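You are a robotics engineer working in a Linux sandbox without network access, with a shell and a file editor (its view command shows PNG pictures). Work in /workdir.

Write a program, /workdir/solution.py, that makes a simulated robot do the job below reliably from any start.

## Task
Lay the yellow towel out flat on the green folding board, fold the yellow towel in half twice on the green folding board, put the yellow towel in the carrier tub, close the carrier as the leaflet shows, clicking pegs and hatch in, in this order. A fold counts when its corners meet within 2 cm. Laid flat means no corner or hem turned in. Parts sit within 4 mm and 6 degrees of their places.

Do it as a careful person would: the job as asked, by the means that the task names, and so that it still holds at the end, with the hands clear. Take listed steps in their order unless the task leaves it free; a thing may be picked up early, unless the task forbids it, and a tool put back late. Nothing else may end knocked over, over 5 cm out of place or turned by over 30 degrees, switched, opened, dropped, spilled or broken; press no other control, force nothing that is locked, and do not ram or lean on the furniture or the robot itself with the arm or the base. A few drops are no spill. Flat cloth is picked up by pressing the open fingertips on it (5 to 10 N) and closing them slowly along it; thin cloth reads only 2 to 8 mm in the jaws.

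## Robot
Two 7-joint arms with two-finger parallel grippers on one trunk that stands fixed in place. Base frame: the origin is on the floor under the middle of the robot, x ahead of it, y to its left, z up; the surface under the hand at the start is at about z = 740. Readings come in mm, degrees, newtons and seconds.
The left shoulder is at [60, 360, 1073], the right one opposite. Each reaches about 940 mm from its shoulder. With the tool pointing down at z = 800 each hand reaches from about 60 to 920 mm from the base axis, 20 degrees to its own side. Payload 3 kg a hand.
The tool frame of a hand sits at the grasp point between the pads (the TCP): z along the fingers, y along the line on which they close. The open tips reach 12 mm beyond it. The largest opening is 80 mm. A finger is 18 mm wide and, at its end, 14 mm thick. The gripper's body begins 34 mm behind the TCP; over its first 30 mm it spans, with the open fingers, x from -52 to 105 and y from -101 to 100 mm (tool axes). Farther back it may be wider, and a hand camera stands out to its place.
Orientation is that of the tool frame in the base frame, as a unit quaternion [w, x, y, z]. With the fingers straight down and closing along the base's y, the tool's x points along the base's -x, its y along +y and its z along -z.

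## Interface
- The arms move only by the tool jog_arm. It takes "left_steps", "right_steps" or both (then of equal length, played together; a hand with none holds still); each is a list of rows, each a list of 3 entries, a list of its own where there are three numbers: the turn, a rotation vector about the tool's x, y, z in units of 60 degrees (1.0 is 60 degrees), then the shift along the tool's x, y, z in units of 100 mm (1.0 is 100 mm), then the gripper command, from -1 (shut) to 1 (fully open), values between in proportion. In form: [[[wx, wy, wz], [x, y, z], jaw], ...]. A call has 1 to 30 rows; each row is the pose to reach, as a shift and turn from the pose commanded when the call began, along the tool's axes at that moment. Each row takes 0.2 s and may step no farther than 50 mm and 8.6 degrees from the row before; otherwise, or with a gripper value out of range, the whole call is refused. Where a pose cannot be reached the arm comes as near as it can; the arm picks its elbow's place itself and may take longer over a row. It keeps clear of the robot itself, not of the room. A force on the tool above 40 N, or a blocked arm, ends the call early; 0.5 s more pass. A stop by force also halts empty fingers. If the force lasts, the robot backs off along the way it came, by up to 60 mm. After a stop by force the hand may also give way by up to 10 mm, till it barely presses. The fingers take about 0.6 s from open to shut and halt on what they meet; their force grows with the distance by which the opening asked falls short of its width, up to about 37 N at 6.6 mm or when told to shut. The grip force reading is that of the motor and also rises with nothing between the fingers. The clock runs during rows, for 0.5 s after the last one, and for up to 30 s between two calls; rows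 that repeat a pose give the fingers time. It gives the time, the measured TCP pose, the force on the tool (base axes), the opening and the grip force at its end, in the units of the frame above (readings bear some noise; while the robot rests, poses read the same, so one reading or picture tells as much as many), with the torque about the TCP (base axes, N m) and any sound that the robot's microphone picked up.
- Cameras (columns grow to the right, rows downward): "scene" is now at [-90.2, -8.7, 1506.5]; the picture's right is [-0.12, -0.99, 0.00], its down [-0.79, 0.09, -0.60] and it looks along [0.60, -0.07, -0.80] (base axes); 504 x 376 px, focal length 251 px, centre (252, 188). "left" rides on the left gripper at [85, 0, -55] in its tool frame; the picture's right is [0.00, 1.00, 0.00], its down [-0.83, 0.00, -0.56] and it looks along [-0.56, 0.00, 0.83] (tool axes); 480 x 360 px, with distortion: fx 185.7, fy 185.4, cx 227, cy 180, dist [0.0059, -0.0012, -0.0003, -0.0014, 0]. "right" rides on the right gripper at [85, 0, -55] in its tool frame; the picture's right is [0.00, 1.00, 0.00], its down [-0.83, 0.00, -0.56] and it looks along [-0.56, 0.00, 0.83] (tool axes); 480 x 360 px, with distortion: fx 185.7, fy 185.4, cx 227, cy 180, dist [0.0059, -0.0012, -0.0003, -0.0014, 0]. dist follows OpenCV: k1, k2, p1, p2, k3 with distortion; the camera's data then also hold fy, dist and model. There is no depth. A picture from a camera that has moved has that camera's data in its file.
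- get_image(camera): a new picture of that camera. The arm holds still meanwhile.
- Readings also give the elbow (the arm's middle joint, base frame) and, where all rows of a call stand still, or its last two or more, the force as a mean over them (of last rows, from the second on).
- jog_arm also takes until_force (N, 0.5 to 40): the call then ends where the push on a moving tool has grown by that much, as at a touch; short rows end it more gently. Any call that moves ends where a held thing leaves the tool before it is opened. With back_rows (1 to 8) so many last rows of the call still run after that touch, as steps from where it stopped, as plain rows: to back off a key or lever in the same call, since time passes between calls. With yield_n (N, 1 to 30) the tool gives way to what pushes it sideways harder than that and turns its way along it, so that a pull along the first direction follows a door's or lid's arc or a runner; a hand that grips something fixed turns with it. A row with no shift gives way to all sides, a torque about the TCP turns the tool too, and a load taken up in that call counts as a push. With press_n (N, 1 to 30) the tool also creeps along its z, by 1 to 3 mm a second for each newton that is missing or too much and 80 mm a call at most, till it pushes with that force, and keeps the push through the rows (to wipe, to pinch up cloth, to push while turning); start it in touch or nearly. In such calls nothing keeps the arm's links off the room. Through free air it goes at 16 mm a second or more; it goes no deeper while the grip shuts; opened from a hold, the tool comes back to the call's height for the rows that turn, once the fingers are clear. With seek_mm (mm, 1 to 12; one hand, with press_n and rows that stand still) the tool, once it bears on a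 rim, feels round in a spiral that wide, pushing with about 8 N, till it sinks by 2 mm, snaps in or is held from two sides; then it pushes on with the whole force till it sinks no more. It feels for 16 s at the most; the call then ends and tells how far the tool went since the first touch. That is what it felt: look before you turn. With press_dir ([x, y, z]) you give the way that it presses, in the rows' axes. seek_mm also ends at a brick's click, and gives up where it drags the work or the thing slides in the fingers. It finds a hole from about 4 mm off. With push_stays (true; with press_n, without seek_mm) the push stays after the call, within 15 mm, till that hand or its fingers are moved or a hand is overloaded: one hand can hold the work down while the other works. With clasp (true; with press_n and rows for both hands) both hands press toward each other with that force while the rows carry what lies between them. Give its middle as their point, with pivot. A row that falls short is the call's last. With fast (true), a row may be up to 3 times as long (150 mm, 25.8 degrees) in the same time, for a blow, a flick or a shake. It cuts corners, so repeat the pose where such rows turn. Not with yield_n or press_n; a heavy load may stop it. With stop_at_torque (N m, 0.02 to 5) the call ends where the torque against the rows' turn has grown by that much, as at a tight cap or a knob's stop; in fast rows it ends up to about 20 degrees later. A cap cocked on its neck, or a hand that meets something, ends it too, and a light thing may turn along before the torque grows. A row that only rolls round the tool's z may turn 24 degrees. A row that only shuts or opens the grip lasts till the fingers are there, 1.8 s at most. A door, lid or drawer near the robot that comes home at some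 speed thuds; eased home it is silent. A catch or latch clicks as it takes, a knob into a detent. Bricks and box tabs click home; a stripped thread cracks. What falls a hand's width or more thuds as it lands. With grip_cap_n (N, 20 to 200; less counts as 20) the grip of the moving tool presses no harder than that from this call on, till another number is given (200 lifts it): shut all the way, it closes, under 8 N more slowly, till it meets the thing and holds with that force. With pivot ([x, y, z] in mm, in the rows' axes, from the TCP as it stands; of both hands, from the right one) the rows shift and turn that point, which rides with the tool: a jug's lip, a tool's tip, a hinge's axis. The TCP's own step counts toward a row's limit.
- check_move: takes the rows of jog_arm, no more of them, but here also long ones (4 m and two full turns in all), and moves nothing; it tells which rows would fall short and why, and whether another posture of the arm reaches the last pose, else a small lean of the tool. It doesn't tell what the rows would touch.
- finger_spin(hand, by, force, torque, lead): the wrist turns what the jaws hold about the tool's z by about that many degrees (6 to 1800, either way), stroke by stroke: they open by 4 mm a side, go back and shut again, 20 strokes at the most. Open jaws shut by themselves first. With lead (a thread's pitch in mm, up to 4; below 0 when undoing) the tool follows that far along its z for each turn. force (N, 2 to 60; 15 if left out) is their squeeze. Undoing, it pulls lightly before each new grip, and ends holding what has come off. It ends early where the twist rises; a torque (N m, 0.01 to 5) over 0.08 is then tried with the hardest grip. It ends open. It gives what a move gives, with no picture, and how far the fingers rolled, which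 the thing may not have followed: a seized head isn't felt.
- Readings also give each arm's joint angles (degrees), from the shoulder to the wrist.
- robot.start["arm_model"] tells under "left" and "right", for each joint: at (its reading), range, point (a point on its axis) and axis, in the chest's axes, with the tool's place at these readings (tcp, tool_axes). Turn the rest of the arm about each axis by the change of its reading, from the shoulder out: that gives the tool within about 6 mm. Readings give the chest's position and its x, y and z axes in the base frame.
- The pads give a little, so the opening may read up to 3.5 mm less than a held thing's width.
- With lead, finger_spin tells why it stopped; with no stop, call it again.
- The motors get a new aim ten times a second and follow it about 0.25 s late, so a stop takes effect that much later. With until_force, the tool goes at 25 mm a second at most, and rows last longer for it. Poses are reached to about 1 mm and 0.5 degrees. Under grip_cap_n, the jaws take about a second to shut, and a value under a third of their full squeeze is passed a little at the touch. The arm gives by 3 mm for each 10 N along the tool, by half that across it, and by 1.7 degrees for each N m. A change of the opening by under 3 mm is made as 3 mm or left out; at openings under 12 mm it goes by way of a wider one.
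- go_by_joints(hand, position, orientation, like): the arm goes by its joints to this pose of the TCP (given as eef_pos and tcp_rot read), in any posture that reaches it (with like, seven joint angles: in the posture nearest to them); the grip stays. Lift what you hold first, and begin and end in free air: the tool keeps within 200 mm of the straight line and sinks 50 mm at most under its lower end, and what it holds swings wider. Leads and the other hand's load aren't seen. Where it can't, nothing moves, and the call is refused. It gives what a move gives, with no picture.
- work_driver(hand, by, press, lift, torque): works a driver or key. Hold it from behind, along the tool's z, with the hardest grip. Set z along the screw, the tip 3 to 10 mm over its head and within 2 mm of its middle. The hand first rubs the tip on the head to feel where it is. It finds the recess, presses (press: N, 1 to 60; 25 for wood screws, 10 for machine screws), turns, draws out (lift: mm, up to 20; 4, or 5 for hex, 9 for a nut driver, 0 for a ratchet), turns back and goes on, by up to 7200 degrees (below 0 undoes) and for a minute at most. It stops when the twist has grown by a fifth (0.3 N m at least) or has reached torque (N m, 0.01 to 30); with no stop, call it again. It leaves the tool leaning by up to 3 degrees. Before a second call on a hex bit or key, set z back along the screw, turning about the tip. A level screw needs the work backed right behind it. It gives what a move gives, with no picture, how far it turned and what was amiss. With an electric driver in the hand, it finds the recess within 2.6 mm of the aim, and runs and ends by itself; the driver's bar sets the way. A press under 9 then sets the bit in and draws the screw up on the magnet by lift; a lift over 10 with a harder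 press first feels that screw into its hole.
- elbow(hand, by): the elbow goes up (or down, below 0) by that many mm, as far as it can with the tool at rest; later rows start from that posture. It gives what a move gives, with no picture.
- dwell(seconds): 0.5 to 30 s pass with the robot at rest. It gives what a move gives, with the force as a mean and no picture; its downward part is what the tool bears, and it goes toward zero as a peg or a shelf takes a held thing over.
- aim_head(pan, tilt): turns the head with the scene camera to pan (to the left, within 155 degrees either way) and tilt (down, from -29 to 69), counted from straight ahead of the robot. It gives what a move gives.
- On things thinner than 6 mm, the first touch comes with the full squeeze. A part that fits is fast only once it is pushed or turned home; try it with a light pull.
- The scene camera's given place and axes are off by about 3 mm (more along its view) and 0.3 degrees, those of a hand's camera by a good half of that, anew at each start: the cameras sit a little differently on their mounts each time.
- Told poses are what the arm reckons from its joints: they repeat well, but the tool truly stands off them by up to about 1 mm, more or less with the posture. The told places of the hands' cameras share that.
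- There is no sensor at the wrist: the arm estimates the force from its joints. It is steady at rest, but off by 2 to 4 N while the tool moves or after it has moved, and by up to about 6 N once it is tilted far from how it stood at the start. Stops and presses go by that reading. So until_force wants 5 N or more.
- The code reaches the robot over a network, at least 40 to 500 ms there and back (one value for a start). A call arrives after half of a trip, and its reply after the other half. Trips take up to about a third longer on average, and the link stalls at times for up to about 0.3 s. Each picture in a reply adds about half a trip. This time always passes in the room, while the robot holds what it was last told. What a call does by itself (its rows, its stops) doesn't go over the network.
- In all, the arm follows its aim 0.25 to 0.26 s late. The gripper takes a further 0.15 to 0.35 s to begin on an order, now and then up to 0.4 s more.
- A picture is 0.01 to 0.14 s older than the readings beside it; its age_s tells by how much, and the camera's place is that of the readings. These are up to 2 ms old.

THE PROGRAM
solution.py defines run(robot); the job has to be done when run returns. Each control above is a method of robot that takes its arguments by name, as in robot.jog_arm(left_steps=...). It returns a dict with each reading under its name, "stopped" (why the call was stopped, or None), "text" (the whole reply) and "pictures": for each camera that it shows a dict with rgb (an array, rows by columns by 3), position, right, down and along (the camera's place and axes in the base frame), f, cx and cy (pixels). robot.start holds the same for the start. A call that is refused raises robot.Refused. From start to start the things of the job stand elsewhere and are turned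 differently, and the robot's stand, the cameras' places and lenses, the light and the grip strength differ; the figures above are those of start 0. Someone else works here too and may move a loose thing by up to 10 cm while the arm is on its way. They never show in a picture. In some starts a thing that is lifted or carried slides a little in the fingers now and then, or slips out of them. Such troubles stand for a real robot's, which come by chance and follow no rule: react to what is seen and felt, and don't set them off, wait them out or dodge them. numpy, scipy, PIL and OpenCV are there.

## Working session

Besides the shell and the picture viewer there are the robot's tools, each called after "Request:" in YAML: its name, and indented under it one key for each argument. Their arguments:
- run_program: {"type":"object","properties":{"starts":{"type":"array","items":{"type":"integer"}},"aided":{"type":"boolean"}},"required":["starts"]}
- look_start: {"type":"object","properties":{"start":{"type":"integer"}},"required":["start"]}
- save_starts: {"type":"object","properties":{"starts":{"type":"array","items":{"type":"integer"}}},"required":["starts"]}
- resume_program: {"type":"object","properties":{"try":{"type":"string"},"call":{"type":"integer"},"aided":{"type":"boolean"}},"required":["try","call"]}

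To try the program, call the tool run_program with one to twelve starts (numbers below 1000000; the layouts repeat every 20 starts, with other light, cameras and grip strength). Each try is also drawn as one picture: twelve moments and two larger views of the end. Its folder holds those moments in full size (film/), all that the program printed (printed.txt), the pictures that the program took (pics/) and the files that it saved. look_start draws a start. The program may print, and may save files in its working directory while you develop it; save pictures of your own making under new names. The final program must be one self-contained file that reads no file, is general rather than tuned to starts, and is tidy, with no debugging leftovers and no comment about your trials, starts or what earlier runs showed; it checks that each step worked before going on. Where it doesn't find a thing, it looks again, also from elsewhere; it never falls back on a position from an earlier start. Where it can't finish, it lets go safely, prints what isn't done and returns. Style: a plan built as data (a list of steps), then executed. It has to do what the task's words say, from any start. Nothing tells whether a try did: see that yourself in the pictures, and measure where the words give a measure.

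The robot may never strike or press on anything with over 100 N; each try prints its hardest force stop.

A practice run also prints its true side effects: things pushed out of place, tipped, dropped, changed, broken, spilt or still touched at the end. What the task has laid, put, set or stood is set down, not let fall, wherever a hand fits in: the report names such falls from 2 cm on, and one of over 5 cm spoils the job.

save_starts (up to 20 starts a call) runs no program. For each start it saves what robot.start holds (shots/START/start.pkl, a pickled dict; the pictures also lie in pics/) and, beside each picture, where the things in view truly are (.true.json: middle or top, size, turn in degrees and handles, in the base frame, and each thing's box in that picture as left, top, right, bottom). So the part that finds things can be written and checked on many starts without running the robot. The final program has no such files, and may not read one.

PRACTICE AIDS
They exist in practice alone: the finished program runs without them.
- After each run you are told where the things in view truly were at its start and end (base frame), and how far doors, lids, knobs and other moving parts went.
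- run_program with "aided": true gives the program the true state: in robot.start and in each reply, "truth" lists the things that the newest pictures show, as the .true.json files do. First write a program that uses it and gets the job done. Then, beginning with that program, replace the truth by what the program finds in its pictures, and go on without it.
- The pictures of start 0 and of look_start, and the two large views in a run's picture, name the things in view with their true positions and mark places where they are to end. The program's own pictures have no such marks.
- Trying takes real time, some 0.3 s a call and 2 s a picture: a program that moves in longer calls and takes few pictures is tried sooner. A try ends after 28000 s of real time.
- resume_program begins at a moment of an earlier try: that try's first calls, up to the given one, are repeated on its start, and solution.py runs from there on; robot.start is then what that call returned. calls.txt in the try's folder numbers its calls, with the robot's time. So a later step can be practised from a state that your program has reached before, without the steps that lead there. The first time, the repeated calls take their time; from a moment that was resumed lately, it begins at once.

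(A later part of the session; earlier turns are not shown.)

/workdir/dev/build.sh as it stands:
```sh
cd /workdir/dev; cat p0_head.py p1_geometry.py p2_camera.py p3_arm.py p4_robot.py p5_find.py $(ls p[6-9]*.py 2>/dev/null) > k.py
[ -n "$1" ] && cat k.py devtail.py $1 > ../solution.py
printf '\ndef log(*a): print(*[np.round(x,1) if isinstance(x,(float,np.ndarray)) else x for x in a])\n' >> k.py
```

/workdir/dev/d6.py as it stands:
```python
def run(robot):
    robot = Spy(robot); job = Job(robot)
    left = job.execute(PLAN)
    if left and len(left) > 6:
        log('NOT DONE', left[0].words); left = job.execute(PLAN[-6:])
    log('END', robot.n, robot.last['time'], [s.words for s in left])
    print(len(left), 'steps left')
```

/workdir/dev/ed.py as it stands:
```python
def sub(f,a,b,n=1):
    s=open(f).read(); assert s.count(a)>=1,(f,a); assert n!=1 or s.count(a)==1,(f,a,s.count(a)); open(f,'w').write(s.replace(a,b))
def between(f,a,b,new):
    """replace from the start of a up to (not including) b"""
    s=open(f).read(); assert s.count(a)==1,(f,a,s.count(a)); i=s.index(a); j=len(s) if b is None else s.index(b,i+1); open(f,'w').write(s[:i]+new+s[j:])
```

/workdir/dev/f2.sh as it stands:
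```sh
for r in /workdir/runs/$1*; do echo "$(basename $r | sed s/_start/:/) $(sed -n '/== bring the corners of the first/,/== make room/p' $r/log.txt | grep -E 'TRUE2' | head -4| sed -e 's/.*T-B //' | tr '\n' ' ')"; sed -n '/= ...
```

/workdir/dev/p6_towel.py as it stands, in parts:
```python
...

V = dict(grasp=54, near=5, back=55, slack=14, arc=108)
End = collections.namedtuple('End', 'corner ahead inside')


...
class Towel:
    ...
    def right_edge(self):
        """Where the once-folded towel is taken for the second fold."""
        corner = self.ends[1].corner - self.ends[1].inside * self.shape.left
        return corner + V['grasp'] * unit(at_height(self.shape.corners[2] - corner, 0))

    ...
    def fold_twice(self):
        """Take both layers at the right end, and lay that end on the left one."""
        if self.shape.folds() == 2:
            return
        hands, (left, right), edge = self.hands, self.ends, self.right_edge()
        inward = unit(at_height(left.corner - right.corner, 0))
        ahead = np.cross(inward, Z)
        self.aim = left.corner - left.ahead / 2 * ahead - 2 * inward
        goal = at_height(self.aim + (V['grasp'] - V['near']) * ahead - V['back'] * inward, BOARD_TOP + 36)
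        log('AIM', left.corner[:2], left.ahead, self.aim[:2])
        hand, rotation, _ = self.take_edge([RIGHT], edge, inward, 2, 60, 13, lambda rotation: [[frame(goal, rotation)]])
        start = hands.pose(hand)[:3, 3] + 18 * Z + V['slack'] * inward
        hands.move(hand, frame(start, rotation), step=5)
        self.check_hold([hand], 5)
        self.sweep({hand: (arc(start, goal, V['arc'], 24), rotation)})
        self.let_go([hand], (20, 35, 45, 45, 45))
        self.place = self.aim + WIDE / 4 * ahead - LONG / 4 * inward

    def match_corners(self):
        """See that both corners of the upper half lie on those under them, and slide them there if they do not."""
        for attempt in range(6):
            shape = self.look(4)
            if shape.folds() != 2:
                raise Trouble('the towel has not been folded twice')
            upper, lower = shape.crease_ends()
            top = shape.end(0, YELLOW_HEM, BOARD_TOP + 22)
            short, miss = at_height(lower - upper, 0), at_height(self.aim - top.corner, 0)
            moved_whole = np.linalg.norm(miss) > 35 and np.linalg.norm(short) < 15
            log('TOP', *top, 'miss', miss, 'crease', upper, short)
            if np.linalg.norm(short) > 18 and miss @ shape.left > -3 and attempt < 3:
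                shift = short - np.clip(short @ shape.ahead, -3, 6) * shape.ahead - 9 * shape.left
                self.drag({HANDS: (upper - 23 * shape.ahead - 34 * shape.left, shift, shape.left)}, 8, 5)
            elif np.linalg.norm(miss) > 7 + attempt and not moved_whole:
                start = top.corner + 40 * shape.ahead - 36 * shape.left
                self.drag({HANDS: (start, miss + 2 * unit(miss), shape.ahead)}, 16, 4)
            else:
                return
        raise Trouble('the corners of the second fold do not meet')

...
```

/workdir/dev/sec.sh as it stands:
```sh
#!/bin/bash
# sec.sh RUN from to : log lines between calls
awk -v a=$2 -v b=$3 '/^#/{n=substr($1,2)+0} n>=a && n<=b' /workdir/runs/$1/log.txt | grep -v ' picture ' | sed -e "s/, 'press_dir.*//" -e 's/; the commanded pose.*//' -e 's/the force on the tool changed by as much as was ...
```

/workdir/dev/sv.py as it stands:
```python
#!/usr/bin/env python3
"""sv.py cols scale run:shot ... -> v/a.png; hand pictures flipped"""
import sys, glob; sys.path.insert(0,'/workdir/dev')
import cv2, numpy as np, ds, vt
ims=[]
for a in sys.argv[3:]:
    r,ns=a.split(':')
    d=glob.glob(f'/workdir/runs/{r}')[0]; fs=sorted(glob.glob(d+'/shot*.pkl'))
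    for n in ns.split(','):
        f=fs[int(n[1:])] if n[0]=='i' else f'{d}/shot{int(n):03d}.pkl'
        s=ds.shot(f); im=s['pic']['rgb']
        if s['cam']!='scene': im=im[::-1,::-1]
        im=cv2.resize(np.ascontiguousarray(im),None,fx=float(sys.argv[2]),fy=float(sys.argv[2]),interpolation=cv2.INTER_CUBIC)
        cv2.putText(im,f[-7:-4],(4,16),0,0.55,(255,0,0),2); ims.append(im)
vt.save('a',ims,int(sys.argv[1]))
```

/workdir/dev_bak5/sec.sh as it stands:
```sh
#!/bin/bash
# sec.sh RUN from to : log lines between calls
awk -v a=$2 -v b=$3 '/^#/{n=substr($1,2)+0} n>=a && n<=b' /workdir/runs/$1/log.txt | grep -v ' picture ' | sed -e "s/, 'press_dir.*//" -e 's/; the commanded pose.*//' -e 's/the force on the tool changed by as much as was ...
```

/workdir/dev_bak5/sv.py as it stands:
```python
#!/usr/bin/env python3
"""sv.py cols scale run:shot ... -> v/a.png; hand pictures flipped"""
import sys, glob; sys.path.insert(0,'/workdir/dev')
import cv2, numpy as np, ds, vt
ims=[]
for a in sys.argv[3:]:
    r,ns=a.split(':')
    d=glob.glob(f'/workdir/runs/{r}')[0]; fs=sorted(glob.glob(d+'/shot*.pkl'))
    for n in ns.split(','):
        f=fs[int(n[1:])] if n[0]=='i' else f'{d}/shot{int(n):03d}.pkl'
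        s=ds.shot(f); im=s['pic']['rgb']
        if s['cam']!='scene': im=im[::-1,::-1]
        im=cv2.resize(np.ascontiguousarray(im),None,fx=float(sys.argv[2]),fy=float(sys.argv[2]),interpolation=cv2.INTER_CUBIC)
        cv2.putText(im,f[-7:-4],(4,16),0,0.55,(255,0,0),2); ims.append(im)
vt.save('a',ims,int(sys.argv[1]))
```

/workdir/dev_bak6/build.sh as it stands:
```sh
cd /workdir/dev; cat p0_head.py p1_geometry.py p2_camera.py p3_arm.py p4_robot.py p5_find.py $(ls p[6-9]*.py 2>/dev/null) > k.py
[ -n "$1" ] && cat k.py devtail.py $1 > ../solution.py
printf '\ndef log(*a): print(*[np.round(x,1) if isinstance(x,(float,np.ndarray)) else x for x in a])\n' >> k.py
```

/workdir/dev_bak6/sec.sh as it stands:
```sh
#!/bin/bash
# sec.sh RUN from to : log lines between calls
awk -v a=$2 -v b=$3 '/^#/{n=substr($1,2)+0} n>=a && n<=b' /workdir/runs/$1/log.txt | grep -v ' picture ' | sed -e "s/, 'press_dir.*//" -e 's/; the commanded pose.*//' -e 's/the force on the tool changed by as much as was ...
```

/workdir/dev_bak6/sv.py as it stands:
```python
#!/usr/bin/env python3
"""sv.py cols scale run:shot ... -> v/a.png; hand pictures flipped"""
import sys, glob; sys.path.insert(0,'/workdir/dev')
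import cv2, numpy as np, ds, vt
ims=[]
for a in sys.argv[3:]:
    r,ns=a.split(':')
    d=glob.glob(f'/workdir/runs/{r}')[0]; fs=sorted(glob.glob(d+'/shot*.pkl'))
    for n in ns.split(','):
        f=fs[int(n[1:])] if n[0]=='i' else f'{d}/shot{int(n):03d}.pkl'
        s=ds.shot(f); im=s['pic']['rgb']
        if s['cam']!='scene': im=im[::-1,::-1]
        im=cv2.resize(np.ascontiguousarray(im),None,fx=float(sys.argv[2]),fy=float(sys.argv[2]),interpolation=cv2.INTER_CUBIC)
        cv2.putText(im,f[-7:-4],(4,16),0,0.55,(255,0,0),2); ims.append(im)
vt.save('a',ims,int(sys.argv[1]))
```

```bash
cd /workdir; cp -r dev dev_bak7; cd dev; cat > /tmp/e.py <<'EOF'
from ed import *
f='p6_towel.py'
sub(f,"\nV = dict(grasp=54, near=5, back=55, slack=14, arc=108)\n","GRASP, JUT = 54.0, 3.0\n\n")
sub(f,"return corner + V['grasp'] * unit","return corner + GRASP * unit")
sub(f,"self.aim = left.corner - left.ahead / 2 * ahead - 2 * inward","self.aim = left.corner - (left.ahead / 2 + JUT) * ahead - 2 * inward")
sub(f,"(V['grasp'] - V['near']) * ahead - V['back'] * inward","(GRASP - 5) * ahead - 55 * inward")
sub(f,"V['slack'] * inward","14 * inward")
sub(f,"V['arc']","108")
sub(f,'''        """Take both layers at the right end, and lay that end on the left one."""''','''        """Take both layers at the right end, and lay that end on the left one, jutting a little for the next grasp."""''')
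sub(f,'''            if np.linalg.norm(short) > 18 and miss @ shape.left > -3 and attempt < 3:
''','''            spare = np.clip(-miss @ shape.left, 0, 6)
            miss += spare * shape.left
            if np.linalg.norm(short) > 18 + 1.5 * attempt and spare < 3 and attempt < 3:
''')
EOF
python3 /tmp/e.py; sed -n 1,14p p6_towel.py; sed -n '/def match_corners/,/raise Trouble(.the corners of the second/p' p6_towel.py; sh build.sh d6.py; python3 -c "import ast;ast.parse(open('/workdir/solution.py').read())"
```

```text
# ---------------------------------------------------------------- the towel

LONG, WIDE, LAYER = 356.0, 258.0, 3.7
STRIPE, STRIPE_PITCH = 16.0, 60.0
WHITE_HEM, YELLOW_HEM = -5.0, 7.0
OVERHANGS, UPPER_LEFT = (15.0, 7.0), 13.0
BITE, WIDE_BITE, ALL_LAYERS = 62.0, 76.0, 11.0

V = dict(grasp=54, near=5, back=55, slack=14, arc=108)
End = collections.namedtuple('End', 'corner ahead inside')


    def match_corners(self):
        """See that both corners of the upper half lie on those under them, and slide them there if they do not."""
        for attempt in range(6):
            shape = self.look(4)
            if shape.folds() != 2:
                raise Trouble('the towel has not been folded twice')
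            upper, lower = shape.crease_ends()
            top = shape.end(0, YELLOW_HEM, BOARD_TOP + 22)
            short, miss = at_height(lower - upper, 0), at_height(self.aim - top.corner, 0)
            moved_whole = np.linalg.norm(miss) > 35 and np.linalg.norm(short) < 15
            log('TOP', *top, 'miss', miss, 'crease', upper, short)
            if np.linalg.norm(short) > 18 and miss @ shape.left > -3 and attempt < 3:
                shift = short - np.clip(short @ shape.ahead, -3, 6) * shape.ahead - 9 * shape.left
                self.drag({HANDS: (upper - 23 * shape.ahead - 34 * shape.left, shift, shape.left)}, 8, 5)
            elif np.linalg.norm(miss) > 7 + attempt and not moved_whole:
                start = top.corner + 40 * shape.ahead - 36 * shape.left
                self.drag({HANDS: (start, miss + 2 * unit(miss), shape.ahead)}, 16, 4)
            else:
                return
        raise Trouble('the corners of the second fold do not meet')Traceback (most recent call last):
  File "/tmp/e.py", line 1, in <module>
    from ed import *
ModuleNotFoundError: No module named 'ed'
```

```bash
cd /workdir/dev; PYTHONPATH=. python3 /tmp/e.py; sed -n 1,14p p6_towel.py; sed -n '/def match_corners/,/raise Trouble(.the corners of the second/p' p6_towel.py; sh build.sh d6.py; python3 -c "import ast;ast.parse(open('/workdir/solution.py').read())"; grep -n "V\[" k.py
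```

```text
# ---------------------------------------------------------------- the towel

LONG, WIDE, LAYER = 356.0, 258.0, 3.7
STRIPE, STRIPE_PITCH = 16.0, 60.0
WHITE_HEM, YELLOW_HEM = -5.0, 7.0
OVERHANGS, UPPER_LEFT = (15.0, 7.0), 13.0
BITE, WIDE_BITE, ALL_LAYERS = 62.0, 76.0, 11.0
GRASP, JUT = 54.0, 3.0

End = collections.namedtuple('End', 'corner ahead inside')


    def match_corners(self):
        """See that both corners of the upper half lie on those under them, and slide them there if they do not."""
        for attempt in range(6):
            shape = self.look(4)
            if shape.folds() != 2:
                raise Trouble('the towel has not been folded twice')
            upper, lower = shape.crease_ends()
            top = shape.end(0, YELLOW_HEM, BOARD_TOP + 22)
            short, miss = at_height(lower - upper, 0), at_height(self.aim - top.corner, 0)
            moved_whole = np.linalg.norm(miss) > 35 and np.linalg.norm(short) < 15
            log('TOP', *top, 'miss', miss, 'crease', upper, short)
            spare = np.clip(-miss @ shape.left, 0, 6)
            miss += spare * shape.left
            if np.linalg.norm(short) > 18 + 1.5 * attempt and spare < 3 and attempt < 3:
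                shift = short - np.clip(short @ shape.ahead, -3, 6) * shape.ahead - 9 * shape.left
                self.drag({HANDS: (upper - 23 * shape.ahead - 34 * shape.left, shift, shape.left)}, 8, 5)
            elif np.linalg.norm(miss) > 7 + attempt and not moved_whole:
                start = top.corner + 40 * shape.ahead - 36 * shape.left
                self.drag({HANDS: (start, miss + 2 * unit(miss), shape.ahead)}, 16, 4)
            else:
                return
        raise Trouble('the corners of the second fold do not meet')
```

Request:
run_program:
  starts: [123,124,125,126,128,129,130,133,136,138,139,152]
  aided: true

```text
start 123: the program ran to its end; ended at 756 s after 363 calls; force stops 1, the hardest at 40 N; side effects: none; picture: runs/061_start123/film.png
truly, at the start (base frame, mm): yellow towel middle [494.0, -95.0, 764.0], its own corners [[630.0, -228.0, 758.0], [615.0, 76.0, 759.0], [454.0, -63.0, 764.0], [372.0, -229.0, 759.0]], 77% lying open; green folding board top [470.0, -97.0, 756.0], turned 89.0 degrees; carrier tub top [498.0, 228.0, 744.0], turned -90.0 degrees; carrier cover middle [474.0, -508.0, 795.0], turned -167.0 degrees; drinking bottle middle [687.0, -255.0, 790.0], turned -97.0 degrees; cover peg middle [694.0, 270.0, 750.0], turned 5.0 degrees; cover peg middle [772.0, 200.0, 750.0], turned 0.0 degrees; feeding hatch middle [679.0, -326.0, 776.0], turned 83.0 degrees; carrier tub middle [498.0, 228.0, 771.0], turned -90.0 degrees; peg block middle [685.0, 113.0, 751.0], turned -90.0 degrees; bottle block middle [682.0, -293.0, 757.0], turned -97.0 degrees; green folding board middle [470.0, -97.0, 748.0], turned -91.0 degrees; leaflet middle [847.0, -103.0, 873.0], turned -87.0 degrees
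truly, at the end (base frame, mm): yellow towel middle [508.0, 213.0, 767.0], its own corners [[571.0, 271.0, 772.0], [547.0, 287.0, 760.0], [563.0, 277.0, 753.0], [569.0, 273.0, 760.0]], 18% lying open; green folding board top [470.0, -97.0, 756.0], turned 89.0 degrees; carrier cover middle [498.0, 228.0, 848.0], turned -90.0 degrees; drinking bottle middle [583.0, 227.0, 882.0], turned -60.0 degrees; cover peg middle [352.0, 228.0, 802.0], turned -169.0 degrees; feeding hatch middle [418.0, 228.0, 873.0], turned 145.0 degrees
truly, parts that move: door lever turns from 0 (shut) to 40 (open) degrees: -0 at the start, -0 to -0 on the way, -0 at the end
Could not click the hatch in: the right hand was stopped in row 6 (right hand): the force on the tool changed by as much as was asked; the commanded pose now lies on the row's line, as far along as the tool got.
0 steps left

start 124: the program ran to its end; ended at 737 s after 340 calls; force stops 1, the hardest at 40 N; side effects: none; picture: runs/061_start124/film.png
truly, at the start (base frame, mm): yellow towel middle [529.0, -53.0, 764.0], its own corners [[666.0, -186.0, 759.0], [649.0, 119.0, 759.0], [489.0, -21.0, 764.0], [408.0, -188.0, 759.0]], 78% lying open; green folding board top [525.0, -53.0, 756.0], turned 92.0 degrees; carrier tub top [548.0, 278.0, 744.0], turned -90.0 degrees; carrier cover middle [505.0, -450.0, 795.0], turned 102.0 degrees; drinking bottle middle [766.0, -143.0, 757.0], turned 57.0 degrees; cover peg middle [756.0, 49.0, 750.0], turned 151.0 degrees; cover peg middle [740.0, -13.0, 750.0], turned -149.0 degrees; feeding hatch middle [751.0, -320.0, 776.0], turned 94.0 degrees; carrier tub middle [548.0, 278.0, 771.0], turned -90.0 degrees; peg block middle [735.0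, 163.0, 751.0], turned -90.0 degrees; green folding board middle [525.0, -53.0, 748.0], turned -88.0 degrees; bottle block middle [748.0, -287.0, 757.0], turned -86.0 degrees
truly, at the end (base frame, mm): yellow towel middle [552.0, 264.0, 761.0], its own corners [[621.0, 320.0, 764.0], [605.0, 345.0, 747.0], [616.0, 342.0, 752.0], [623.0, 336.0, 757.0]], 24% lying open; green folding board top [526.0, -53.0, 756.0], turned 92.0 degrees; carrier tub top [549.0, 279.0, 744.0], turned -90.0 degrees; carrier cover middle [549.0, 280.0, 848.0], turned -90.0 degrees; drinking bottle middle [634.0, 280.0, 882.0], turned -129.0 degrees; cover peg middle [403.0, 279.0, 802.0], turned -168.0 degrees; feeding hatch middle [469.0, 280.0, 873.0], turned 148.0 degrees
0 steps left

start 125: the program ran to its end; ended at 941 s after 436 calls; force stops 0; side effects: none; picture: runs/061_start125/film.png
truly, at the start (base frame, mm): yellow towel middle [594.0, 105.0, 764.0], its own corners [[730.0, -28.0, 759.0], [715.0, 277.0, 759.0], [554.0, 137.0, 764.0], [472.0, -29.0, 759.0]], 77% lying open; green folding board top [588.0, 98.0, 756.0], turned 90.0 degrees; carrier tub top [598.0, 428.0, 744.0], turned -90.0 degrees; carrier cover middle [615.0, -294.0, 795.0], turned 4.0 degrees; drinking bottle middle [777.0, 82.0, 757.0], turned -165.0 degrees; cover peg middle [819.0, 425.0, 750.0], turned -57.0 degrees; cover peg middle [803.0, -1.0, 750.0], turned -20.0 degrees; feeding hatch middle [790.0, -156.0, 776.0], turned 92.0 degrees; carrier tub middle [598.0, 428.0, 771.0], turned -90.0 degrees; bottle block middle [789.0, -123.0, 757.0], turned -88.0 degrees; green folding board middle [588.0, 98.0, 748.0], turned -90.0 degrees; peg block middle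 [785.0, 313.0, 751.0], turned -90.0 degrees; leaflet middle [965.0, 27.0, 873.0], turned -92.0 degrees
truly, at the end (base frame, mm): yellow towel middle [602.0, 407.0, 759.0], its own corners [[661.0, 491.0, 763.0], [661.0, 482.0, 747.0], [674.0, 478.0, 753.0], [675.0, 488.0, 757.0]], 24% lying open; green folding board top [588.0, 98.0, 756.0], turned 90.0 degrees; carrier cover middle [598.0, 426.0, 848.0], turned -90.0 degrees; drinking bottle middle [683.0, 426.0, 882.0], turned 141.0 degrees; cover peg middle [452.0, 427.0, 802.0], turned -169.0 degrees; feeding hatch middle [518.0, 426.0, 873.0], turned 147.0 degrees
Could not click the far peg in: the right hand was stopped (right hand): the held thing left the tool; the commanded pose is now the measured one.
Could not click the hatch in: the right hand was stopped (right hand): the held thing left the tool; the commanded pose is now the measured one.
Could not stand the bottle in the cover: the left hand was stopped (left hand): the held thing left the tool; the commanded pose is now the measured one.
0 steps left

start 126: the program ran to its end; ended at 923 s after 388 calls; force stops 1, the hardest at 40 N; side effects: none; picture: runs/061_start126/film.png
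truly, at the start (base frame, mm): yellow towel middle [537.0, -95.0, 764.0], its own corners [[665.0, -235.0, 759.0], [666.0, 70.0, 759.0], [498.0, -61.0, 764.0], [408.0, -223.0, 759.0]], 76% lying open; green folding board top [538.0, -102.0, 756.0], turned 90.0 degrees; carrier tub top [548.0, 228.0, 744.0], turned -90.0 degrees; carrier cover middle [553.0, -537.0, 795.0], turned -176.0 degrees; drinking bottle middle [743.0, 16.0, 757.0], turned 135.0 degrees; cover peg middle [774.0, 193.0, 750.0], turned 43.0 degrees; cover peg middle [741.0, -111.0, 750.0], turned -50.0 degrees; feeding hatch middle [751.0, -356.0, 776.0], turned 93.0 degrees; carrier tub middle [548.0, 228.0, 771.0], turned -90.0 degrees; bottle block middle [750.0, -323.0, 757.0], turned -87.0 degrees; peg block middle [735.0, 113.0, 751.0], turned -90.0 degrees; green folding board middle [538.0, -102.0, 748.0], turned -90.0 degrees
truly, at the end (base frame, mm): yellow towel middle [544.0, 221.0, 761.0], its own corners [[613.0, 296.0, 762.0], [601.0, 293.0, 747.0], [610.0, 297.0, 751.0], [617.0, 299.0, 756.0]], 24% lying open; green folding board top [539.0, -102.0, 756.0], turned 90.0 degrees; carrier cover middle [549.0, 230.0, 848.0], turned -90.0 degrees; drinking bottle middle [634.0, 230.0, 882.0], turned -52.0 degrees; cover peg middle [402.0, 229.0, 802.0], turned 147.0 degrees; feeding hatch middle [469.0, 230.0, 873.0], turned 136.0 degrees
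truly, parts that move: door lever turns from 0 (shut) to 40 (open) degrees: -0 at the start, -0 to -0 on the way, -0 at the end
Could not put the towel in the tub: a layer is missing from the jaws.
0 steps left

start 128: the program ran to its end; ended at 747 s after 370 calls; force stops 0; side effects: none; picture: runs/061_start128/film.png
truly, at the start (base frame, mm): yellow towel middle [435.0, 110.0, 764.0], its own corners [[575.0, -18.0, 759.0], [550.0, 286.0, 759.0], [394.0, 141.0, 764.0], [317.0, -28.0, 759.0]], 77% lying open; green folding board top [438.0, 98.0, 756.0], turned 90.0 degrees; carrier tub top [448.0, 428.0, 744.0], turned -90.0 degrees; carrier cover middle [437.0, -243.0, 795.0], turned -91.0 degrees; drinking bottle middle [635.0, -87.0, 790.0], turned -90.0 degrees; cover peg middle [702.0, 370.0, 750.0], turned -170.0 degrees; cover peg middle [649.0, 187.0, 750.0], turned -170.0 degrees; feeding hatch middle [635.0, -158.0, 776.0], turned 90.0 degrees; peg block middle [635.0, 313.0, 751.0], turned -90.0 degrees; carrier tub middle [448.0, 428.0, 771.0], turned -90.0 degrees; bottle block middle [635.0, -125.0, 757.0], turned -90.0 degrees; green folding board middle [438.0, 98.0, 748.0], turned -90.0 degrees; leaflet middle [802.0, 29.0, 873.0], turned -95.0 degrees
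truly, at the end (base frame, mm): yellow towel middle [445.0, 417.0, 759.0], its own corners [[519.0, 485.0, 764.0], [512.0, 486.0, 747.0], [521.0, 488.0, 752.0], [520.0, 489.0, 758.0]], 24% lying open; green folding board top [438.0, 98.0, 756.0], turned 90.0 degrees; carrier cover middle [445.0, 427.0, 848.0], turned -90.0 degrees; drinking bottle middle [530.0, 427.0, 882.0], turned -51.0 degrees; feeding hatch middle [365.0, 427.0, 873.0], turned 121.0 degrees
Could not click the far peg in: the peg far has moved.
0 steps left

start 129: the program ran to its end; ended at 716 s after 338 calls; force stops 0; side effects: none; picture: runs/061_start129/film.png
truly, at the start (base frame, mm): yellow towel middle [433.0, -56.0, 764.0], its own corners [[570.0, -188.0, 759.0], [553.0, 117.0, 759.0], [393.0, -24.0, 764.0], [312.0, -191.0, 759.0]], 77% lying open; green folding board top [434.0, -47.0, 756.0], turned 89.0 degrees; carrier tub top [448.0, 278.0, 744.0], turned -90.0 degrees; carrier cover middle [445.0, -463.0, 795.0], turned -88.0 degrees; drinking bottle middle [634.0, -127.0, 757.0], turned 137.0 degrees; cover peg middle [639.0, -17.0, 750.0], turned 143.0 degrees; cover peg middle [668.0, 57.0, 750.0], turned -6.0 degrees; feeding hatch middle [638.0, -294.0, 776.0], turned 92.0 degrees; bottle block middle [637.0, -261.0, 757.0], turned -88.0 degrees; carrier tub middle [448.0, 278.0, 771.0], turned -90.0 degrees; peg block middle [635.0, 163.0, 751.0], turned -90.0 degrees; leaflet middle [819.0, -79.0, 873.0], turned -90.0 degrees; green folding board middle [434.0, -47.0, 748.0], turned -91.0 degrees
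truly, at the end (base frame, mm): yellow towel middle [453.0, 270.0, 759.0], its own corners [[519.0, 342.0, 764.0], [513.0, 341.0, 747.0], [521.0, 346.0, 752.0], [526.0, 344.0, 757.0]], 25% lying open; green folding board top [434.0, -47.0, 756.0], turned 89.0 degrees; carrier cover middle [447.0, 278.0, 848.0], turned -90.0 degrees; drinking bottle middle [532.0, 279.0, 882.0], turned -72.0 degrees; cover peg middle [301.0, 278.0, 802.0], turned 133.0 degrees; feeding hatch middle [367.0, 278.0, 873.0], turned 142.0 degrees
0 steps left

start 130: the program ran to its end; ended at 861 s after 409 calls; force stops 0; side effects: none; picture: runs/061_start130/film.png
truly, at the start (base frame, mm): yellow towel middle [485.0, -55.0, 764.0], its own corners [[613.0, -196.0, 759.0], [615.0, 109.0, 759.0], [446.0, -21.0, 764.0], [355.0, -182.0, 759.0]], 76% lying open; green folding board top [481.0, -53.0, 756.0], turned 91.0 degrees; carrier tub top [498.0, 278.0, 744.0], turned -90.0 degrees; carrier cover middle [503.0, -449.0, 795.0], turned -174.0 degrees; drinking bottle middle [690.0, -158.0, 757.0], turned 116.0 degrees; cover peg middle [694.0, -33.0, 750.0], turned -150.0 degrees; cover peg middle [767.0, 146.0, 750.0], turned 22.0 degrees; feeding hatch middle [700.0, -315.0, 776.0], turned 87.0 degrees; carrier tub middle [498.0, 278.0, 771.0], turned -90.0 degrees; peg block middle [685.0, 163.0, 751.0], turned -90.0 degrees; bottle block middle [702.0, -282.0, 757.0], turned -93.0 degrees; green folding board middle [481.0, -53.0, 748.0], turned -89.0 degrees; leaflet middle [866.0, -140.0, 873.0], turned -94.0 degrees
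truly, at the end (base frame, mm): yellow towel middle [489.0, 272.0, 759.0], its own corners [[558.0, 342.0, 766.0], [560.0, 343.0, 747.0], [567.0, 345.0, 752.0], [566.0, 349.0, 758.0]], 25% lying open; green folding board top [481.0, -53.0, 756.0], turned 91.0 degrees; carrier cover middle [492.0, 283.0, 848.0], turned -91.0 degrees; drinking bottle middle [578.0, 281.0, 882.0], turned -129.0 degrees; cover peg middle [346.0, 284.0, 802.0], turned -169.0 degrees; feeding hatch middle [412.0, 284.0, 873.0], turned 148.0 degrees
truly, parts that move: door lever turns from 0 (shut) to 40 (open) degrees: -0 at the start, -0 to -0 on the way, -0 at the end
Could not set the cover on the tub: the right hand was stopped in row 3 (right hand): the held thing left the tool; the commanded pose is now the measured one.
Could not set the cover on the tub: the cover does not go in.
0 steps left

start 133: the program ran to its end; ended at 870 s after 384 calls; force stops 1, the hardest at 40 N; side effects: none; picture: runs/061_start133/film.png
truly, at the start (base frame, mm): yellow towel middle [437.0, -14.0, 764.0], its own corners [[574.0, -147.0, 759.0], [557.0, 158.0, 759.0], [397.0, 18.0, 764.0], [316.0, -149.0, 759.0]], 78% lying open; green folding board top [433.0, 7.0, 756.0], turned 89.0 degrees; carrier tub top [448.0, 328.0, 744.0], turned -90.0 degrees; carrier cover middle [435.0, -386.0, 795.0], turned 175.0 degrees; drinking bottle middle [640.0, -365.0, 757.0], turned -96.0 degrees; cover peg middle [665.0, 61.0, 750.0], turned -74.0 degrees; cover peg middle [638.0, -62.0, 750.0], turned -62.0 degrees; feeding hatch middle [646.0, -242.0, 776.0], turned 94.0 degrees; peg block middle [635.0, 213.0, 751.0], turned -90.0 degrees; carrier tub middle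 [448.0, 328.0, 771.0], turned -90.0 degrees; bottle block middle [644.0, -209.0, 757.0], turned -86.0 degrees; leaflet middle [813.0, -38.0, 873.0], turned -86.0 degrees; green folding board middle [433.0, 7.0, 748.0], turned -91.0 degrees
truly, at the end (base frame, mm): yellow towel middle [460.0, 324.0, 759.0], its own corners [[521.0, 400.0, 771.0], [512.0, 369.0, 747.0], [523.0, 406.0, 751.0], [530.0, 405.0, 761.0]], 25% lying open; green folding board top [434.0, 7.0, 756.0], turned 89.0 degrees; carrier cover middle [461.0, 330.0, 848.0], turned -90.0 degrees; drinking bottle middle [640.0, -365.0, 757.0], turned -96.0 degrees; cover peg middle [320.0, 330.0, 819.0], turned -13.0 degrees; feeding hatch middle [646.0, -242.0, 776.0], turned 94.0 degrees
truly, parts that move: door lever turns from 0 (shut) to 40 (open) degrees: -0 at the start, -0 to -0 on the way, -0 at the end
Could not put the towel in the tub: a layer is missing from the jaws.
Could not click the near peg in: the peg near does not click in.
Could not click the near peg in: the left hand finds no way to [320. 330. 904.].
Could not click the near peg in: the peg near does not click in.
Could not click the near peg in: the peg near does not click in.
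5 steps left

start 136: the program ran to its end; ended at 850 s after 367 calls; force stops 0; side effects: none; picture: runs/061_start136/film.png
truly, at the start (base frame, mm): yellow towel middle [499.0, -77.0, 764.0], its own corners [[635.0, -210.0, 759.0], [620.0, 95.0, 759.0], [459.0, -45.0, 764.0], [378.0, -211.0, 759.0]], 78% lying open; green folding board top [482.0, -107.0, 756.0], turned 89.0 degrees; carrier tub top [498.0, 228.0, 744.0], turned -90.0 degrees; carrier cover middle [493.0, -453.0, 795.0], turned -91.0 degrees; drinking bottle middle [734.0, -164.0, 757.0], turned -4.0 degrees; cover peg middle [710.0, -73.0, 750.0], turned 44.0 degrees; cover peg middle [692.0, 22.0, 750.0], turned -47.0 degrees; feeding hatch middle [685.0, -350.0, 776.0], turned 90.0 degrees; bottle block middle [685.0, -317.0, 757.0], turned -90.0 degrees; green folding board middle [482.0, -107.0, 748.0], turned -91.0 degrees; carrier tub middle [498.0, 228.0, 771.0], turned -90.0 degrees; peg block middle [685.0, 113.0, 751.0], turned -90.0 degrees
truly, at the end (base frame, mm): yellow towel middle [501.0, 225.0, 761.0], its own corners [[551.0, 312.0, 761.0], [548.0, 300.0, 747.0], [557.0, 306.0, 750.0], [556.0, 313.0, 754.0]], 25% lying open; green folding board top [483.0, -107.0, 756.0], turned 89.0 degrees; carrier cover middle [499.0, 229.0, 848.0], turned -90.0 degrees; drinking bottle middle [584.0, 230.0, 882.0], turned -155.0 degrees; cover peg middle [353.0, 228.0, 802.0], turned 125.0 degrees; feeding hatch middle [419.0, 228.0, 873.0], turned 153.0 degrees
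truly, parts that move: door lever turns from 0 (shut) to 40 (open) degrees: -0 at the start, -0 to -0 on the way, -0 at the end
Could not make room for the second fold: the cover is not in the jaws as it should be.
Could not put the towel in the tub: a layer is missing from the jaws.
0 steps left

start 138: the program ran to its end; ended at 779 s after 351 calls; force stops 0; side effects: none; picture: runs/061_start138/film.png
truly, at the start (base frame, mm): yellow towel middle [490.0, 47.0, 764.0], its own corners [[628.0, -83.0, 759.0], [608.0, 221.0, 759.0], [449.0, 79.0, 764.0], [371.0, -89.0, 759.0]], 77% lying open; green folding board top [478.0, 46.0, 756.0], turned 91.0 degrees; carrier tub top [498.0, 378.0, 744.0], turned -90.0 degrees; carrier cover middle [498.0, -287.0, 795.0], turned -90.0 degrees; drinking bottle middle [687.0, 54.0, 757.0], turned -3.0 degrees; cover peg middle [669.0, 173.0, 750.0], turned -178.0 degrees; cover peg middle [743.0, 284.0, 750.0], turned -67.0 degrees; feeding hatch middle [721.0, -207.0, 776.0], turned 56.0 degrees; carrier tub middle [498.0, 378.0, 771.0], turned -90.0 degrees; green folding board middle [478.0, 46.0, 748.0], turned -89.0 degrees; peg block middle [685.0, 263.0, 751.0], turned -90.0 degrees; bottle block middle [739.0, -180.0, 757.0], turned -124.0 degrees; leaflet middle [874.0, 134.0, 873.0], turned -89.0 degrees
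truly, at the end (base frame, mm): yellow towel middle [494.0, 368.0, 760.0], its own corners [[554.0, 443.0, 768.0], [565.0, 444.0, 747.0], [576.0, 443.0, 752.0], [556.0, 449.0, 761.0]], 25% lying open; green folding board top [478.0, 46.0, 756.0], turned 91.0 degrees; carrier cover middle [496.0, 378.0, 848.0], turned -90.0 degrees; drinking bottle middle [581.0, 378.0, 882.0], turned -43.0 degrees; cover peg middle [643.0, 378.0, 802.0], turned 12.0 degrees; cover peg middle [351.0, 377.0, 802.0], turned -170.0 degrees; feeding hatch middle [416.0, 377.0, 873.0], turned 103.0 degrees
0 steps left

start 139: the program ran to its end; ended at 706 s after 361 calls; force stops 0; side effects: none; picture: runs/061_start139/film.png
truly, at the start (base frame, mm): yellow towel middle [544.0, -45.0, 764.0], its own corners [[680.0, -178.0, 759.0], [665.0, 126.0, 759.0], [504.0, -13.0, 764.0], [422.0, -179.0, 759.0]], 77% lying open; green folding board top [529.0, -61.0, 756.0], turned 90.0 degrees; carrier tub top [548.0, 278.0, 744.0], turned -90.0 degrees; carrier cover middle [536.0, -394.0, 795.0], turned -92.0 degrees; drinking bottle middle [792.0, -394.0, 757.0], turned -50.0 degrees; cover peg middle [743.0, 63.0, 750.0], turned 177.0 degrees; cover peg middle [721.0, -102.0, 750.0], turned -34.0 degrees; feeding hatch middle [735.0, -300.0, 776.0], turned 90.0 degrees; carrier tub middle [548.0, 278.0, 771.0], turned -90.0 degrees; peg block middle [735.0, 163.0, 751.0], turned -90.0 degrees; green folding board middle [529.0, -61.0, 748.0], turned -90.0 degrees; bottle block middle [735.0, -267.0, 757.0], turned -90.0 degrees
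truly, at the end (base frame, mm): yellow towel middle [548.0, 258.0, 764.0], its own corners [[619.0, 322.0, 763.0], [603.0, 330.0, 747.0], [620.0, 327.0, 752.0], [616.0, 329.0, 758.0]], 21% lying open; green folding board top [529.0, -61.0, 756.0], turned 90.0 degrees; carrier cover middle [548.0, 280.0, 848.0], turned -90.0 degrees; drinking bottle middle [633.0, 280.0, 882.0], turned 179.0 degrees; cover peg middle [402.0, 279.0, 802.0], turned -167.0 degrees; feeding hatch middle [468.0, 280.0, 873.0], turned 134.0 degrees
0 steps left

start 152: the program ran to its end; ended at 656 s after 316 calls; force stops 0; side effects: none; picture: runs/061_start152/film.png
truly, at the start (base frame, mm): yellow towel middle [594.0, 55.0, 764.0], its own corners [[730.0, -78.0, 759.0], [715.0, 227.0, 759.0], [554.0, 87.0, 764.0], [472.0, -79.0, 759.0]], 77% lying open; green folding board top [569.0, 47.0, 756.0], turned 90.0 degrees; carrier tub top [598.0, 378.0, 744.0], turned -90.0 degrees; carrier cover middle [594.0, -311.0, 795.0], turned -88.0 degrees; drinking bottle middle [766.0, 85.0, 757.0], turned -18.0 degrees; cover peg middle [833.0, 81.0, 750.0], turned 85.0 degrees; cover peg middle [849.0, 354.0, 750.0], turned 71.0 degrees; feeding hatch middle [807.0, -169.0, 776.0], turned 90.0 degrees; carrier tub middle [598.0, 378.0, 771.0], turned -90.0 degrees; bottle block middle [807.0, -136.0, 757.0], turned -90.0 degrees; green folding board middle [569.0, 47.0, 748.0], turned -90.0 degrees; peg block middle [785.0, 263.0, 751.0], turned -90.0 degrees
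truly, at the end (base frame, mm): yellow towel middle [595.0, 372.0, 760.0], its own corners [[662.0, 446.0, 763.0], [664.0, 442.0, 747.0], [671.0, 441.0, 753.0], [670.0, 445.0, 758.0]], 25% lying open; green folding board top [569.0, 47.0, 756.0], turned 90.0 degrees; carrier cover middle [597.0, 377.0, 848.0], turned -90.0 degrees; drinking bottle middle [766.0, 85.0, 757.0], turned -18.0 degrees; cover peg middle [557.0, 309.0, 876.0], turned 1.0 degrees; feeding hatch middle [807.0, -169.0, 776.0], turned 90.0 degrees
Could not click the near peg in: the peg near is not in the jaws as it should be.
Could not click the near peg in: the left hand finds no way to [445. 377. 859.].
Could not click the near peg in: the left hand finds no way to [445. 377. 859.].
Could not click the near peg in: the left hand finds no way to [445. 378. 859.].
5 steps left
```

```bash
cd /workdir/dev; sh f2.sh 061; cd ../runs;  for r in 061*; do echo "$r $(grep STOW $r/log.txt | sed 's/.*\] //')"; sed -n '/== put the towel/,/== set the cover/p' $r/log.txt | grep -E 'TRUE|SNAP|picture' | grep -A1 -E 'SNAP|picture' | grep -v '^--' | tr '\n' ' ' | sed -e 's/#/\n   #/g' | grep TRUE | sed -e 's/picture [a-z]*//' -e 's/TRUE4//' | head -n -1; done | cut -c1-170
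```

```text
061:123 [[-13,5],[-1,12]] [[-3,7],[5,13]] 
   TL [-4,6,7] TR [-8,6,13] BR [-13,-3,18] GAP 13.3	top 6.9 7.0 miss [5.4,0.3,0.] cr [11.9,17.7,0.]
   TL [-5,6,7] TR [-7,7,13] BR [-10,3,19] GAP 10.4	top 7.6 4.6 miss [-0.3,-3.6,0.] cr [3.2,16.7,0.]
   tub TL [16,-10,-7] TR [22,-13,0] BR [24,-16,12] GAP 28.8 left 12.4 
061:124 [[-11,5],[-5,9]] [[1,11],[-2,12]] 
   TL [-1,8,5] TR [-2,12,12] BR [-6,0,18] GAP 12.6	top 5.4 9.8 miss [2.2,-0.4,0.] cr [1.9,14.6,0.]
   tub TL [12,-3,5] TR [19,-9,10] BR [17,-25,17] GAP 30.2 left 11.8 
061:125 [[-5,8],[-3,8]] [[0,12],[2,11]] 
   TL [-5,6,5] TR [-11,11,11] BR [-16,-3,17] GAP 16.3	top 6.5 11.9 miss [10.,3.9,0.] cr [0.8,12.6,0.]
   TL [3,9,5] TR [-2,15,11] BR [-7,1,18] GAP 15.1	top 7.9 13.3 miss [-0.9,0.9,0.] cr [3.2,12.,0.]
   tub TL [13,-4,6] TR [14,6,10] BR [1,9,16] GAP 17.7 left 12.5 
061:126 [[-10,7],[-4,10]] [[0,9],[3,12]] 
   TL [-4,5,6] TR [-4,9,12] BR [-9,-4,18] GAP 13.9	top 7.1 12.4 miss [2.4,5.2,0.] cr [9.7,18.8,0.]
   TL [-4,5,6] TR [-4,10,12] BR [-7,2,18] GAP 10.8	top 8.4 9.9 miss [0.2,3.8,0.] cr [3.7,16.5,0.]
   tub TL [9,4,4] TR [15,5,9] BR [11,3,15] GAP 15.8 left 13.3 
061:128 [[-14,3],[-5,7]] [[-3,7],[1,12]] 
   TL [-4,7,7] TR [-10,6,12] BR [-11,1,20] GAP 11.7	top 9.8 10.8 miss [0.2,5.2,0.] cr [1.1,11.6,0.]
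   tub TL [10,1,5] TR [8,3,11] BR [7,-2,17] GAP 10.0 left 12.9 
061:129 [[-11,5],[-4,10]] [[-2,9],[-1,12]] 
   TL [-5,7,6] TR [-10,9,12] BR [-11,-2,18] GAP 13.5	top 6.9 9.8 miss [2.2,4.2,0.] cr [1.4,11.7,0.]
   tub TL [7,5,5] TR [13,3,10] BR [6,1,17] GAP 13.3 right 11.5 
061:130 [[-10,7],[-3,9]] [[-3,9],[1,12]] 
   TL [-5,6,6] TR [-4,8,12] BR [-9,-5,18] GAP 13.9	top 6.6 11.8 miss [-0.7,6.9,0.] cr [10.1,18.2,0.]
   TL [-5,7,6] TR [-4,8,12] BR [-7,-1,18] GAP 9.5	top 8.0 8.8 miss [-3.1,4.5,0.] cr [8.4,17.3,0.]
   tub TL [7,2,5] TR [6,6,11] BR [-2,-1,19] GAP 10.6 left 12.8 
061:133 [[-12,7],[-15,10]] [[-2,10],[-5,14]] 
   TL [-5,6,6] TR [-7,9,12] BR [-7,-1,18] GAP 11.4	top 5.5 8.3 miss [1.6,4.1,0.] cr [1.3,13.2,0.]
   tub TL [10,38,4] TR [17,36,14] BR [9,32,24] GAP 39.8 left 14.1 
061:136 [[-5,7],[-11,11]] [[7,10],[-4,13]] 
   TL [4,7,6] TR [-8,6,10] BR [-8,-3,17] GAP 15.6	top 7.4 12.1 miss [2.3,4.9,0.] cr [1.,12.5,0.]
   tub TL [8,6,3] TR [8,13,7] BR [3,12,14] GAP 15.3 left 14.0 
061:138 [[-4,6],[-1,9]] [[6,10],[4,12]] 
   TL [6,10,6] TR [-3,-4,12] BR [-7,-11,18] GAP 24.7	top 7.2 9.2 miss [1.9,4.8,0.] cr [1.3,12.4,0.]
   tub TL [11,-1,5] TR [-9,5,13] BR [-12,0,21] GAP 23.0 left 13.1 
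061:139 [[-8,8],[-5,9]] [[4,13],[-2,14]] 
   TL [2,11,7] TR [-3,5,12] BR [-2,-1,19] GAP 12.6	top 7.0 9.9 miss [-0.,1.2,0.] cr [6.7,19.9,0.]
   TL [2,12,7] TR [-4,6,12] BR [-2,3,20] GAP 12.2	top 7.1 7.1 miss [-0.6,-3.7,0.] cr [6.6,17.4,0.]
   tub TL [16,-2,5] TR [12,-1,11] BR [15,-8,16] GAP 17.0 left 12.2 
061:152 [[8,6],[-1,11]] [[7,8],[5,11]] 
   TL [3,4,8] TR [-3,2,14] BR [-12,-8,18] GAP 19.2	top 8.3 8.8 miss [7.,2.3,0.] cr [1.5,17.3,0.]
   TL [6,5,8] TR [3,4,14] BR [-6,-7,18] GAP 17.0	top 10.2 15.6 miss [0.,5.8,0.] cr [5.,18.4,0.]
   tub TL [7,-1,6] TR [6,3,11] BR [-2,4,16] GAP 10.3 left 11.8 
061_start123 left 12.4
   #152      BL [450,99,759] TL [-5,6,7] TR [-7,7,13] BR [-10,3,19] GAP 10.4 
   #160  SNAP shut     BL [453,89,759] TL [10,8,28] TR [10,7,34] BR [33,0,54] GAP 33.0 
   #166  SNAP laid     BL [550,279,774] TL [21,-32,9] TR [16,-29,26] BR [9,-47,39] GAP 47.9 
   #170  SNAP free     BL [546,287,760] TL [16,-10,-7] TR [22,-13,0] BR [24,-16,12] GAP 28.8 
061_start124 left 11.8
   #124      BL [462,146,759] TL [-1,8,5] TR [-2,12,12] BR [-6,0,18] GAP 12.6 
   #132  SNAP shut     BL [472,137,765] TL [1,9,20] TR [3,11,26] BR [15,7,39] GAP 16.6 
   #138  SNAP laid     BL [608,323,769] TL [12,-7,13] TR [10,-8,19] BR [6,-24,34] GAP 24.7 
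   #142  SNAP free     BL [603,344,747] TL [12,-3,5] TR [19,-9,10] BR [17,-25,17] GAP 30.2 
061_start125 left 12.5
   #158      BL [524,293,759] TL [3,9,5] TR [-2,15,11] BR [-7,1,18] GAP 15.1 
   #165  SNAP shut     BL [534,283,766] TL [4,13,19] TR [-2,13,25] BR [5,8,38] GAP 13.6 
   #171  SNAP laid     BL [654,476,763] TL [16,-20,14] TR [17,-12,30] BR [10,-23,43] GAP 25.6 
   #175  SNAP free     BL [660,484,747] TL [13,-4,6] TR [14,6,10] BR [1,9,16] GAP 17.7 
061_start126 left 13.3
   #152      BL [482,96,759] TL [-4,5,6] TR [-4,10,12] BR [-7,2,18] GAP 10.8 
   #169      BL [484,94,759] TL [-3,9,6] TR [1,15,11] BR [-1,7,17] GAP 15.0 
   #177  SNAP shut     BL [508,78,759] TL [0,13,6] TR [-4,18,20] BR [9,17,51] GAP 19.2 
   #183  SNAP laid     BL [594,282,759] TL [10,-3,15] TR [25,-13,26] BR [19,-37,54] GAP 41.6 
   #187  SNAP free     BL [601,293,747] TL [9,4,4] TR [15,5,9] BR [11,3,15] GAP 15.8 
061_start128 left 12.9
   #166      BL [435,294,759] TL [-4,7,7] TR [-10,6,12] BR [-11,1,20] GAP 11.7 
   #175  SNAP shut     BL [441,284,764] TL [3,9,19] TR [0,6,23] BR [24,0,50] GAP 24.7 
   #181  SNAP laid     BL [509,473,765] TL [11,-11,21] TR [6,-8,24] BR [1,-35,44] GAP 35.0 
   #185  SNAP free     BL [513,487,747] TL [10,1,5] TR [8,3,11] BR [7,-2,17] GAP 10.0 
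061_start129 right 11.5
   #143      BL [431,148,759] TL [-5,7,6] TR [-10,9,12] BR [-11,-2,18] GAP 13.5 
   #153  SNAP shut     BL [441,140,767] TL [-1,7,8] TR [-4,8,14] BR [-2,2,34] GAP 8.9 
   #159  SNAP laid     BL [506,328,763] TL [18,-10,18] TR [18,-10,24] BR [9,-16,39] GAP 20.6 
   #163  SNAP free     BL [514,341,747] TL [7,5,5] TR [13,3,10] BR [6,1,17] GAP 13.3 
061_start130 left 12.8
   #157      BL [460,152,759] TL [-5,7,6] TR [-4,8,12] BR [-7,-1,18] GAP 9.5 
   #164  SNAP shut     BL [466,142,767] TL [-3,5,13] TR [-1,7,20] BR [19,0,44] GAP 22.6 
   #170  SNAP laid     BL [561,321,774] TL [8,-4,12] TR [6,-4,17] BR [-1,-34,34] GAP 34.0 
   #174  SNAP free     BL [564,341,747] TL [7,2,5] TR [6,6,11] BR [-2,-1,19] GAP 10.6 
061_start133 left 14.1
   #139      BL [433,202,759] TL [-5,6,6] TR [-7,9,12] BR [-7,-1,18] GAP 11.4 
   #160      BL [434,198,759] TL [-6,10,6] TR [-3,15,11] BR [-1,6,17] GAP 15.3 
   #167  SNAP shut     BL [464,187,759] TL [-6,10,4] TR [-9,17,21] BR [1,10,54] GAP 19.2 
   #173  SNAP laid     BL [501,365,747] TL [11,7,24] TR [23,1,39] BR [10,-10,66] GAP 23.0 
   #177  SNAP free     BL [500,368,747] TL [10,38,4] TR [17,36,14] BR [9,32,24] GAP 39.8 
061_start136 left 14.0
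   #143      BL [446,87,759] TL [4,7,6] TR [-8,6,10] BR [-8,-3,17] GAP 15.6 
   #160      BL [453,87,759] TL [-2,6,5] TR [-12,10,7] BR [-13,1,15] GAP 15.6 
   #167  SNAP shut     BL [480,78,764] TL [-6,7,10] TR [-14,5,6] BR [-11,8,41] GAP 14.9 
   #173  SNAP laid     BL [547,274,762] TL [23,-9,22] TR [16,1,14] BR [14,-10,50] GAP 24.7 
   #177  SNAP free     BL [548,300,747] TL [8,6,3] TR [8,13,7] BR [3,12,14] GAP 15.3 
061_start138 left 13.1
   #164      BL [442,242,759] TL [6,10,6] TR [-3,-4,12] BR [-7,-11,18] GAP 24.7 
   #173  SNAP shut     BL [446,229,763] TL [7,15,24] TR [6,-3,30] BR [15,-3,48] GAP 19.7 
   #179  SNAP laid     BL [560,432,771] TL [11,-21,19] TR [-6,-16,22] BR [-4,-32,37] GAP 32.2 
   #183  SNAP free     BL [566,444,747] TL [11,-1,5] TR [-9,5,13] BR [-12,0,21] GAP 23.0 
061_start139 left 12.2
   #167      BL [469,135,759] TL [2,12,7] TR [-4,6,12] BR [-2,3,20] GAP 12.2 
   #174  SNAP shut     BL [477,123,761] TL [2,19,19] TR [1,9,24] BR [30,4,51] GAP 31.8 
   #180  SNAP laid     BL [600,327,757] TL [21,-32,27] TR [12,-19,39] BR [10,-43,51] GAP 44.1 
   #184  SNAP free     BL [603,329,747] TL [16,-2,5] TR [12,-1,11] BR [15,-8,16] GAP 17.0 
061_start152 left 11.8
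   #166      BL [506,248,759] TL [6,5,8] TR [3,4,14] BR [-6,-7,18] GAP 17.0 
   #173  SNAP shut     BL [515,232,761] TL [5,14,21] TR [5,11,26] BR [6,1,29] GAP 14.9 
   #179  SNAP laid     BL [662,424,770] TL [8,-11,15] TR [5,-11,20] BR [-4,-16,27] GAP 16.5 
   #183  SNAP free     BL [664,442,747] TL [7,-1,6] TR [6,3,11] BR [-2,4,16] GAP 10.3 
```

```bash
cd /workdir/dev; python3 sv.py 4 0.9 061_start123:152,160,166,170 061_start124:124,132,138,142 061_start133:139,167,173,177; sh sec.sh 061_start124 125 143 200
```

```text
#125 t278 jog l [566.4,62.8,892.5] F [1,-1,-2] op 61.4 g 0 J [33,28,-5,104,12,64,21]  
#126 t280 go_ l [467.7,105.3,911.7] F [-1,0,-1] op 61.4 g 0 J [30,1,2,147,-15,22,-49]  
#127 t282 jog l [468.7,104.6,826.9] F [0,-2,0] op 61.4 g 0 J [36,16,-6,146,-23,9,-41]  
#128 t283 jog l [467.6,105.9,780.2] F [2,-1,0] op 61.4 g 0 J [38,24,-9,144,-26,2,-38]  
#129 t285 jog l [468.6,106.5,777.] F [0,-1,7] op 61.4 g 0 J [38,24,-9,144,-26,2,-38]  {'press_n': 7}
#130 t287 jog l [473.2,105.,777.3] F [1,0,1] op 42.6 g 0 J [44,26,-14,143,-27,0,-35]  {'press_n': 7}
    | stopped in row 5 (left hand): the force on the tool passed its limit at 40 N (the readings are from after the stop)
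#131 t292 jog l [486.7,103.7,778.] F [0,0,9] op 11.8 g 38 J [60,31,-31,144,-28,-10,-30]  {'press_n': 7}
STOW 98.4 [576.8,210.7,872.4] [576.9,301.7,777.] left 11.8
SNAP shut
   TRUE4 BL [472,137,765] TL [1,9,20] TR [3,11,26] BR [15,7,39] GAP 16.6
#133 t296 jog l [543.1,99.5,961.9] F [1,-1,-2] op 10.9 g 34 J [11,9,18,125,-4,48,-63]  
#134 t300 jog l [576.6,210.9,932.1] F [1,-2,-1] op 10.2 g 32 J [-3,10,19,129,-5,42,-161]  
SHIFT [0.,0.]
#136 t302 jog l [577.4,210.5,872.7] F [2,-1,-2] op 10.2 g 33 J [-2,17,18,130,-10,34,-157]  
#137 t307 jog l [576.,301.6,777.3] F [1,-1,2] op 10.6 g 32 J [-6,28,11,132,-14,21,-164]  
SNAP laid
   TRUE4 BL [608,323,769] TL [12,-7,13] TR [10,-8,19] BR [6,-24,34] GAP 24.7
#139 t309 jog l [576.9,292.7,776.8] F [0,-1,-1] op 50.2 g 0 J [-5,28,11,131,-14,22,-163]  
#140 t310 jog l [576.9,292.8,776.8] F [0,-1,-1] op 50.2 g 0 J [-5,28,11,131,-14,22,-163]  
#141 t312 jog l [576.2,293.,846.1] F [2,0,-1] op 50.2 g 0 J [-8,18,15,133,-10,30,-166]  
SNAP free
   TRUE4 BL [603,344,747] TL [12,-3,5] TR [19,-9,10] BR [17,-25,17] GAP 30.2
== see that the towel lies in the tub 142
#143 t313 jog l [576.4,292.7,846.4] F [1,-1,-2] op 80.0 g 0 J [-8,18,15,133,-10,30,-166]  
```

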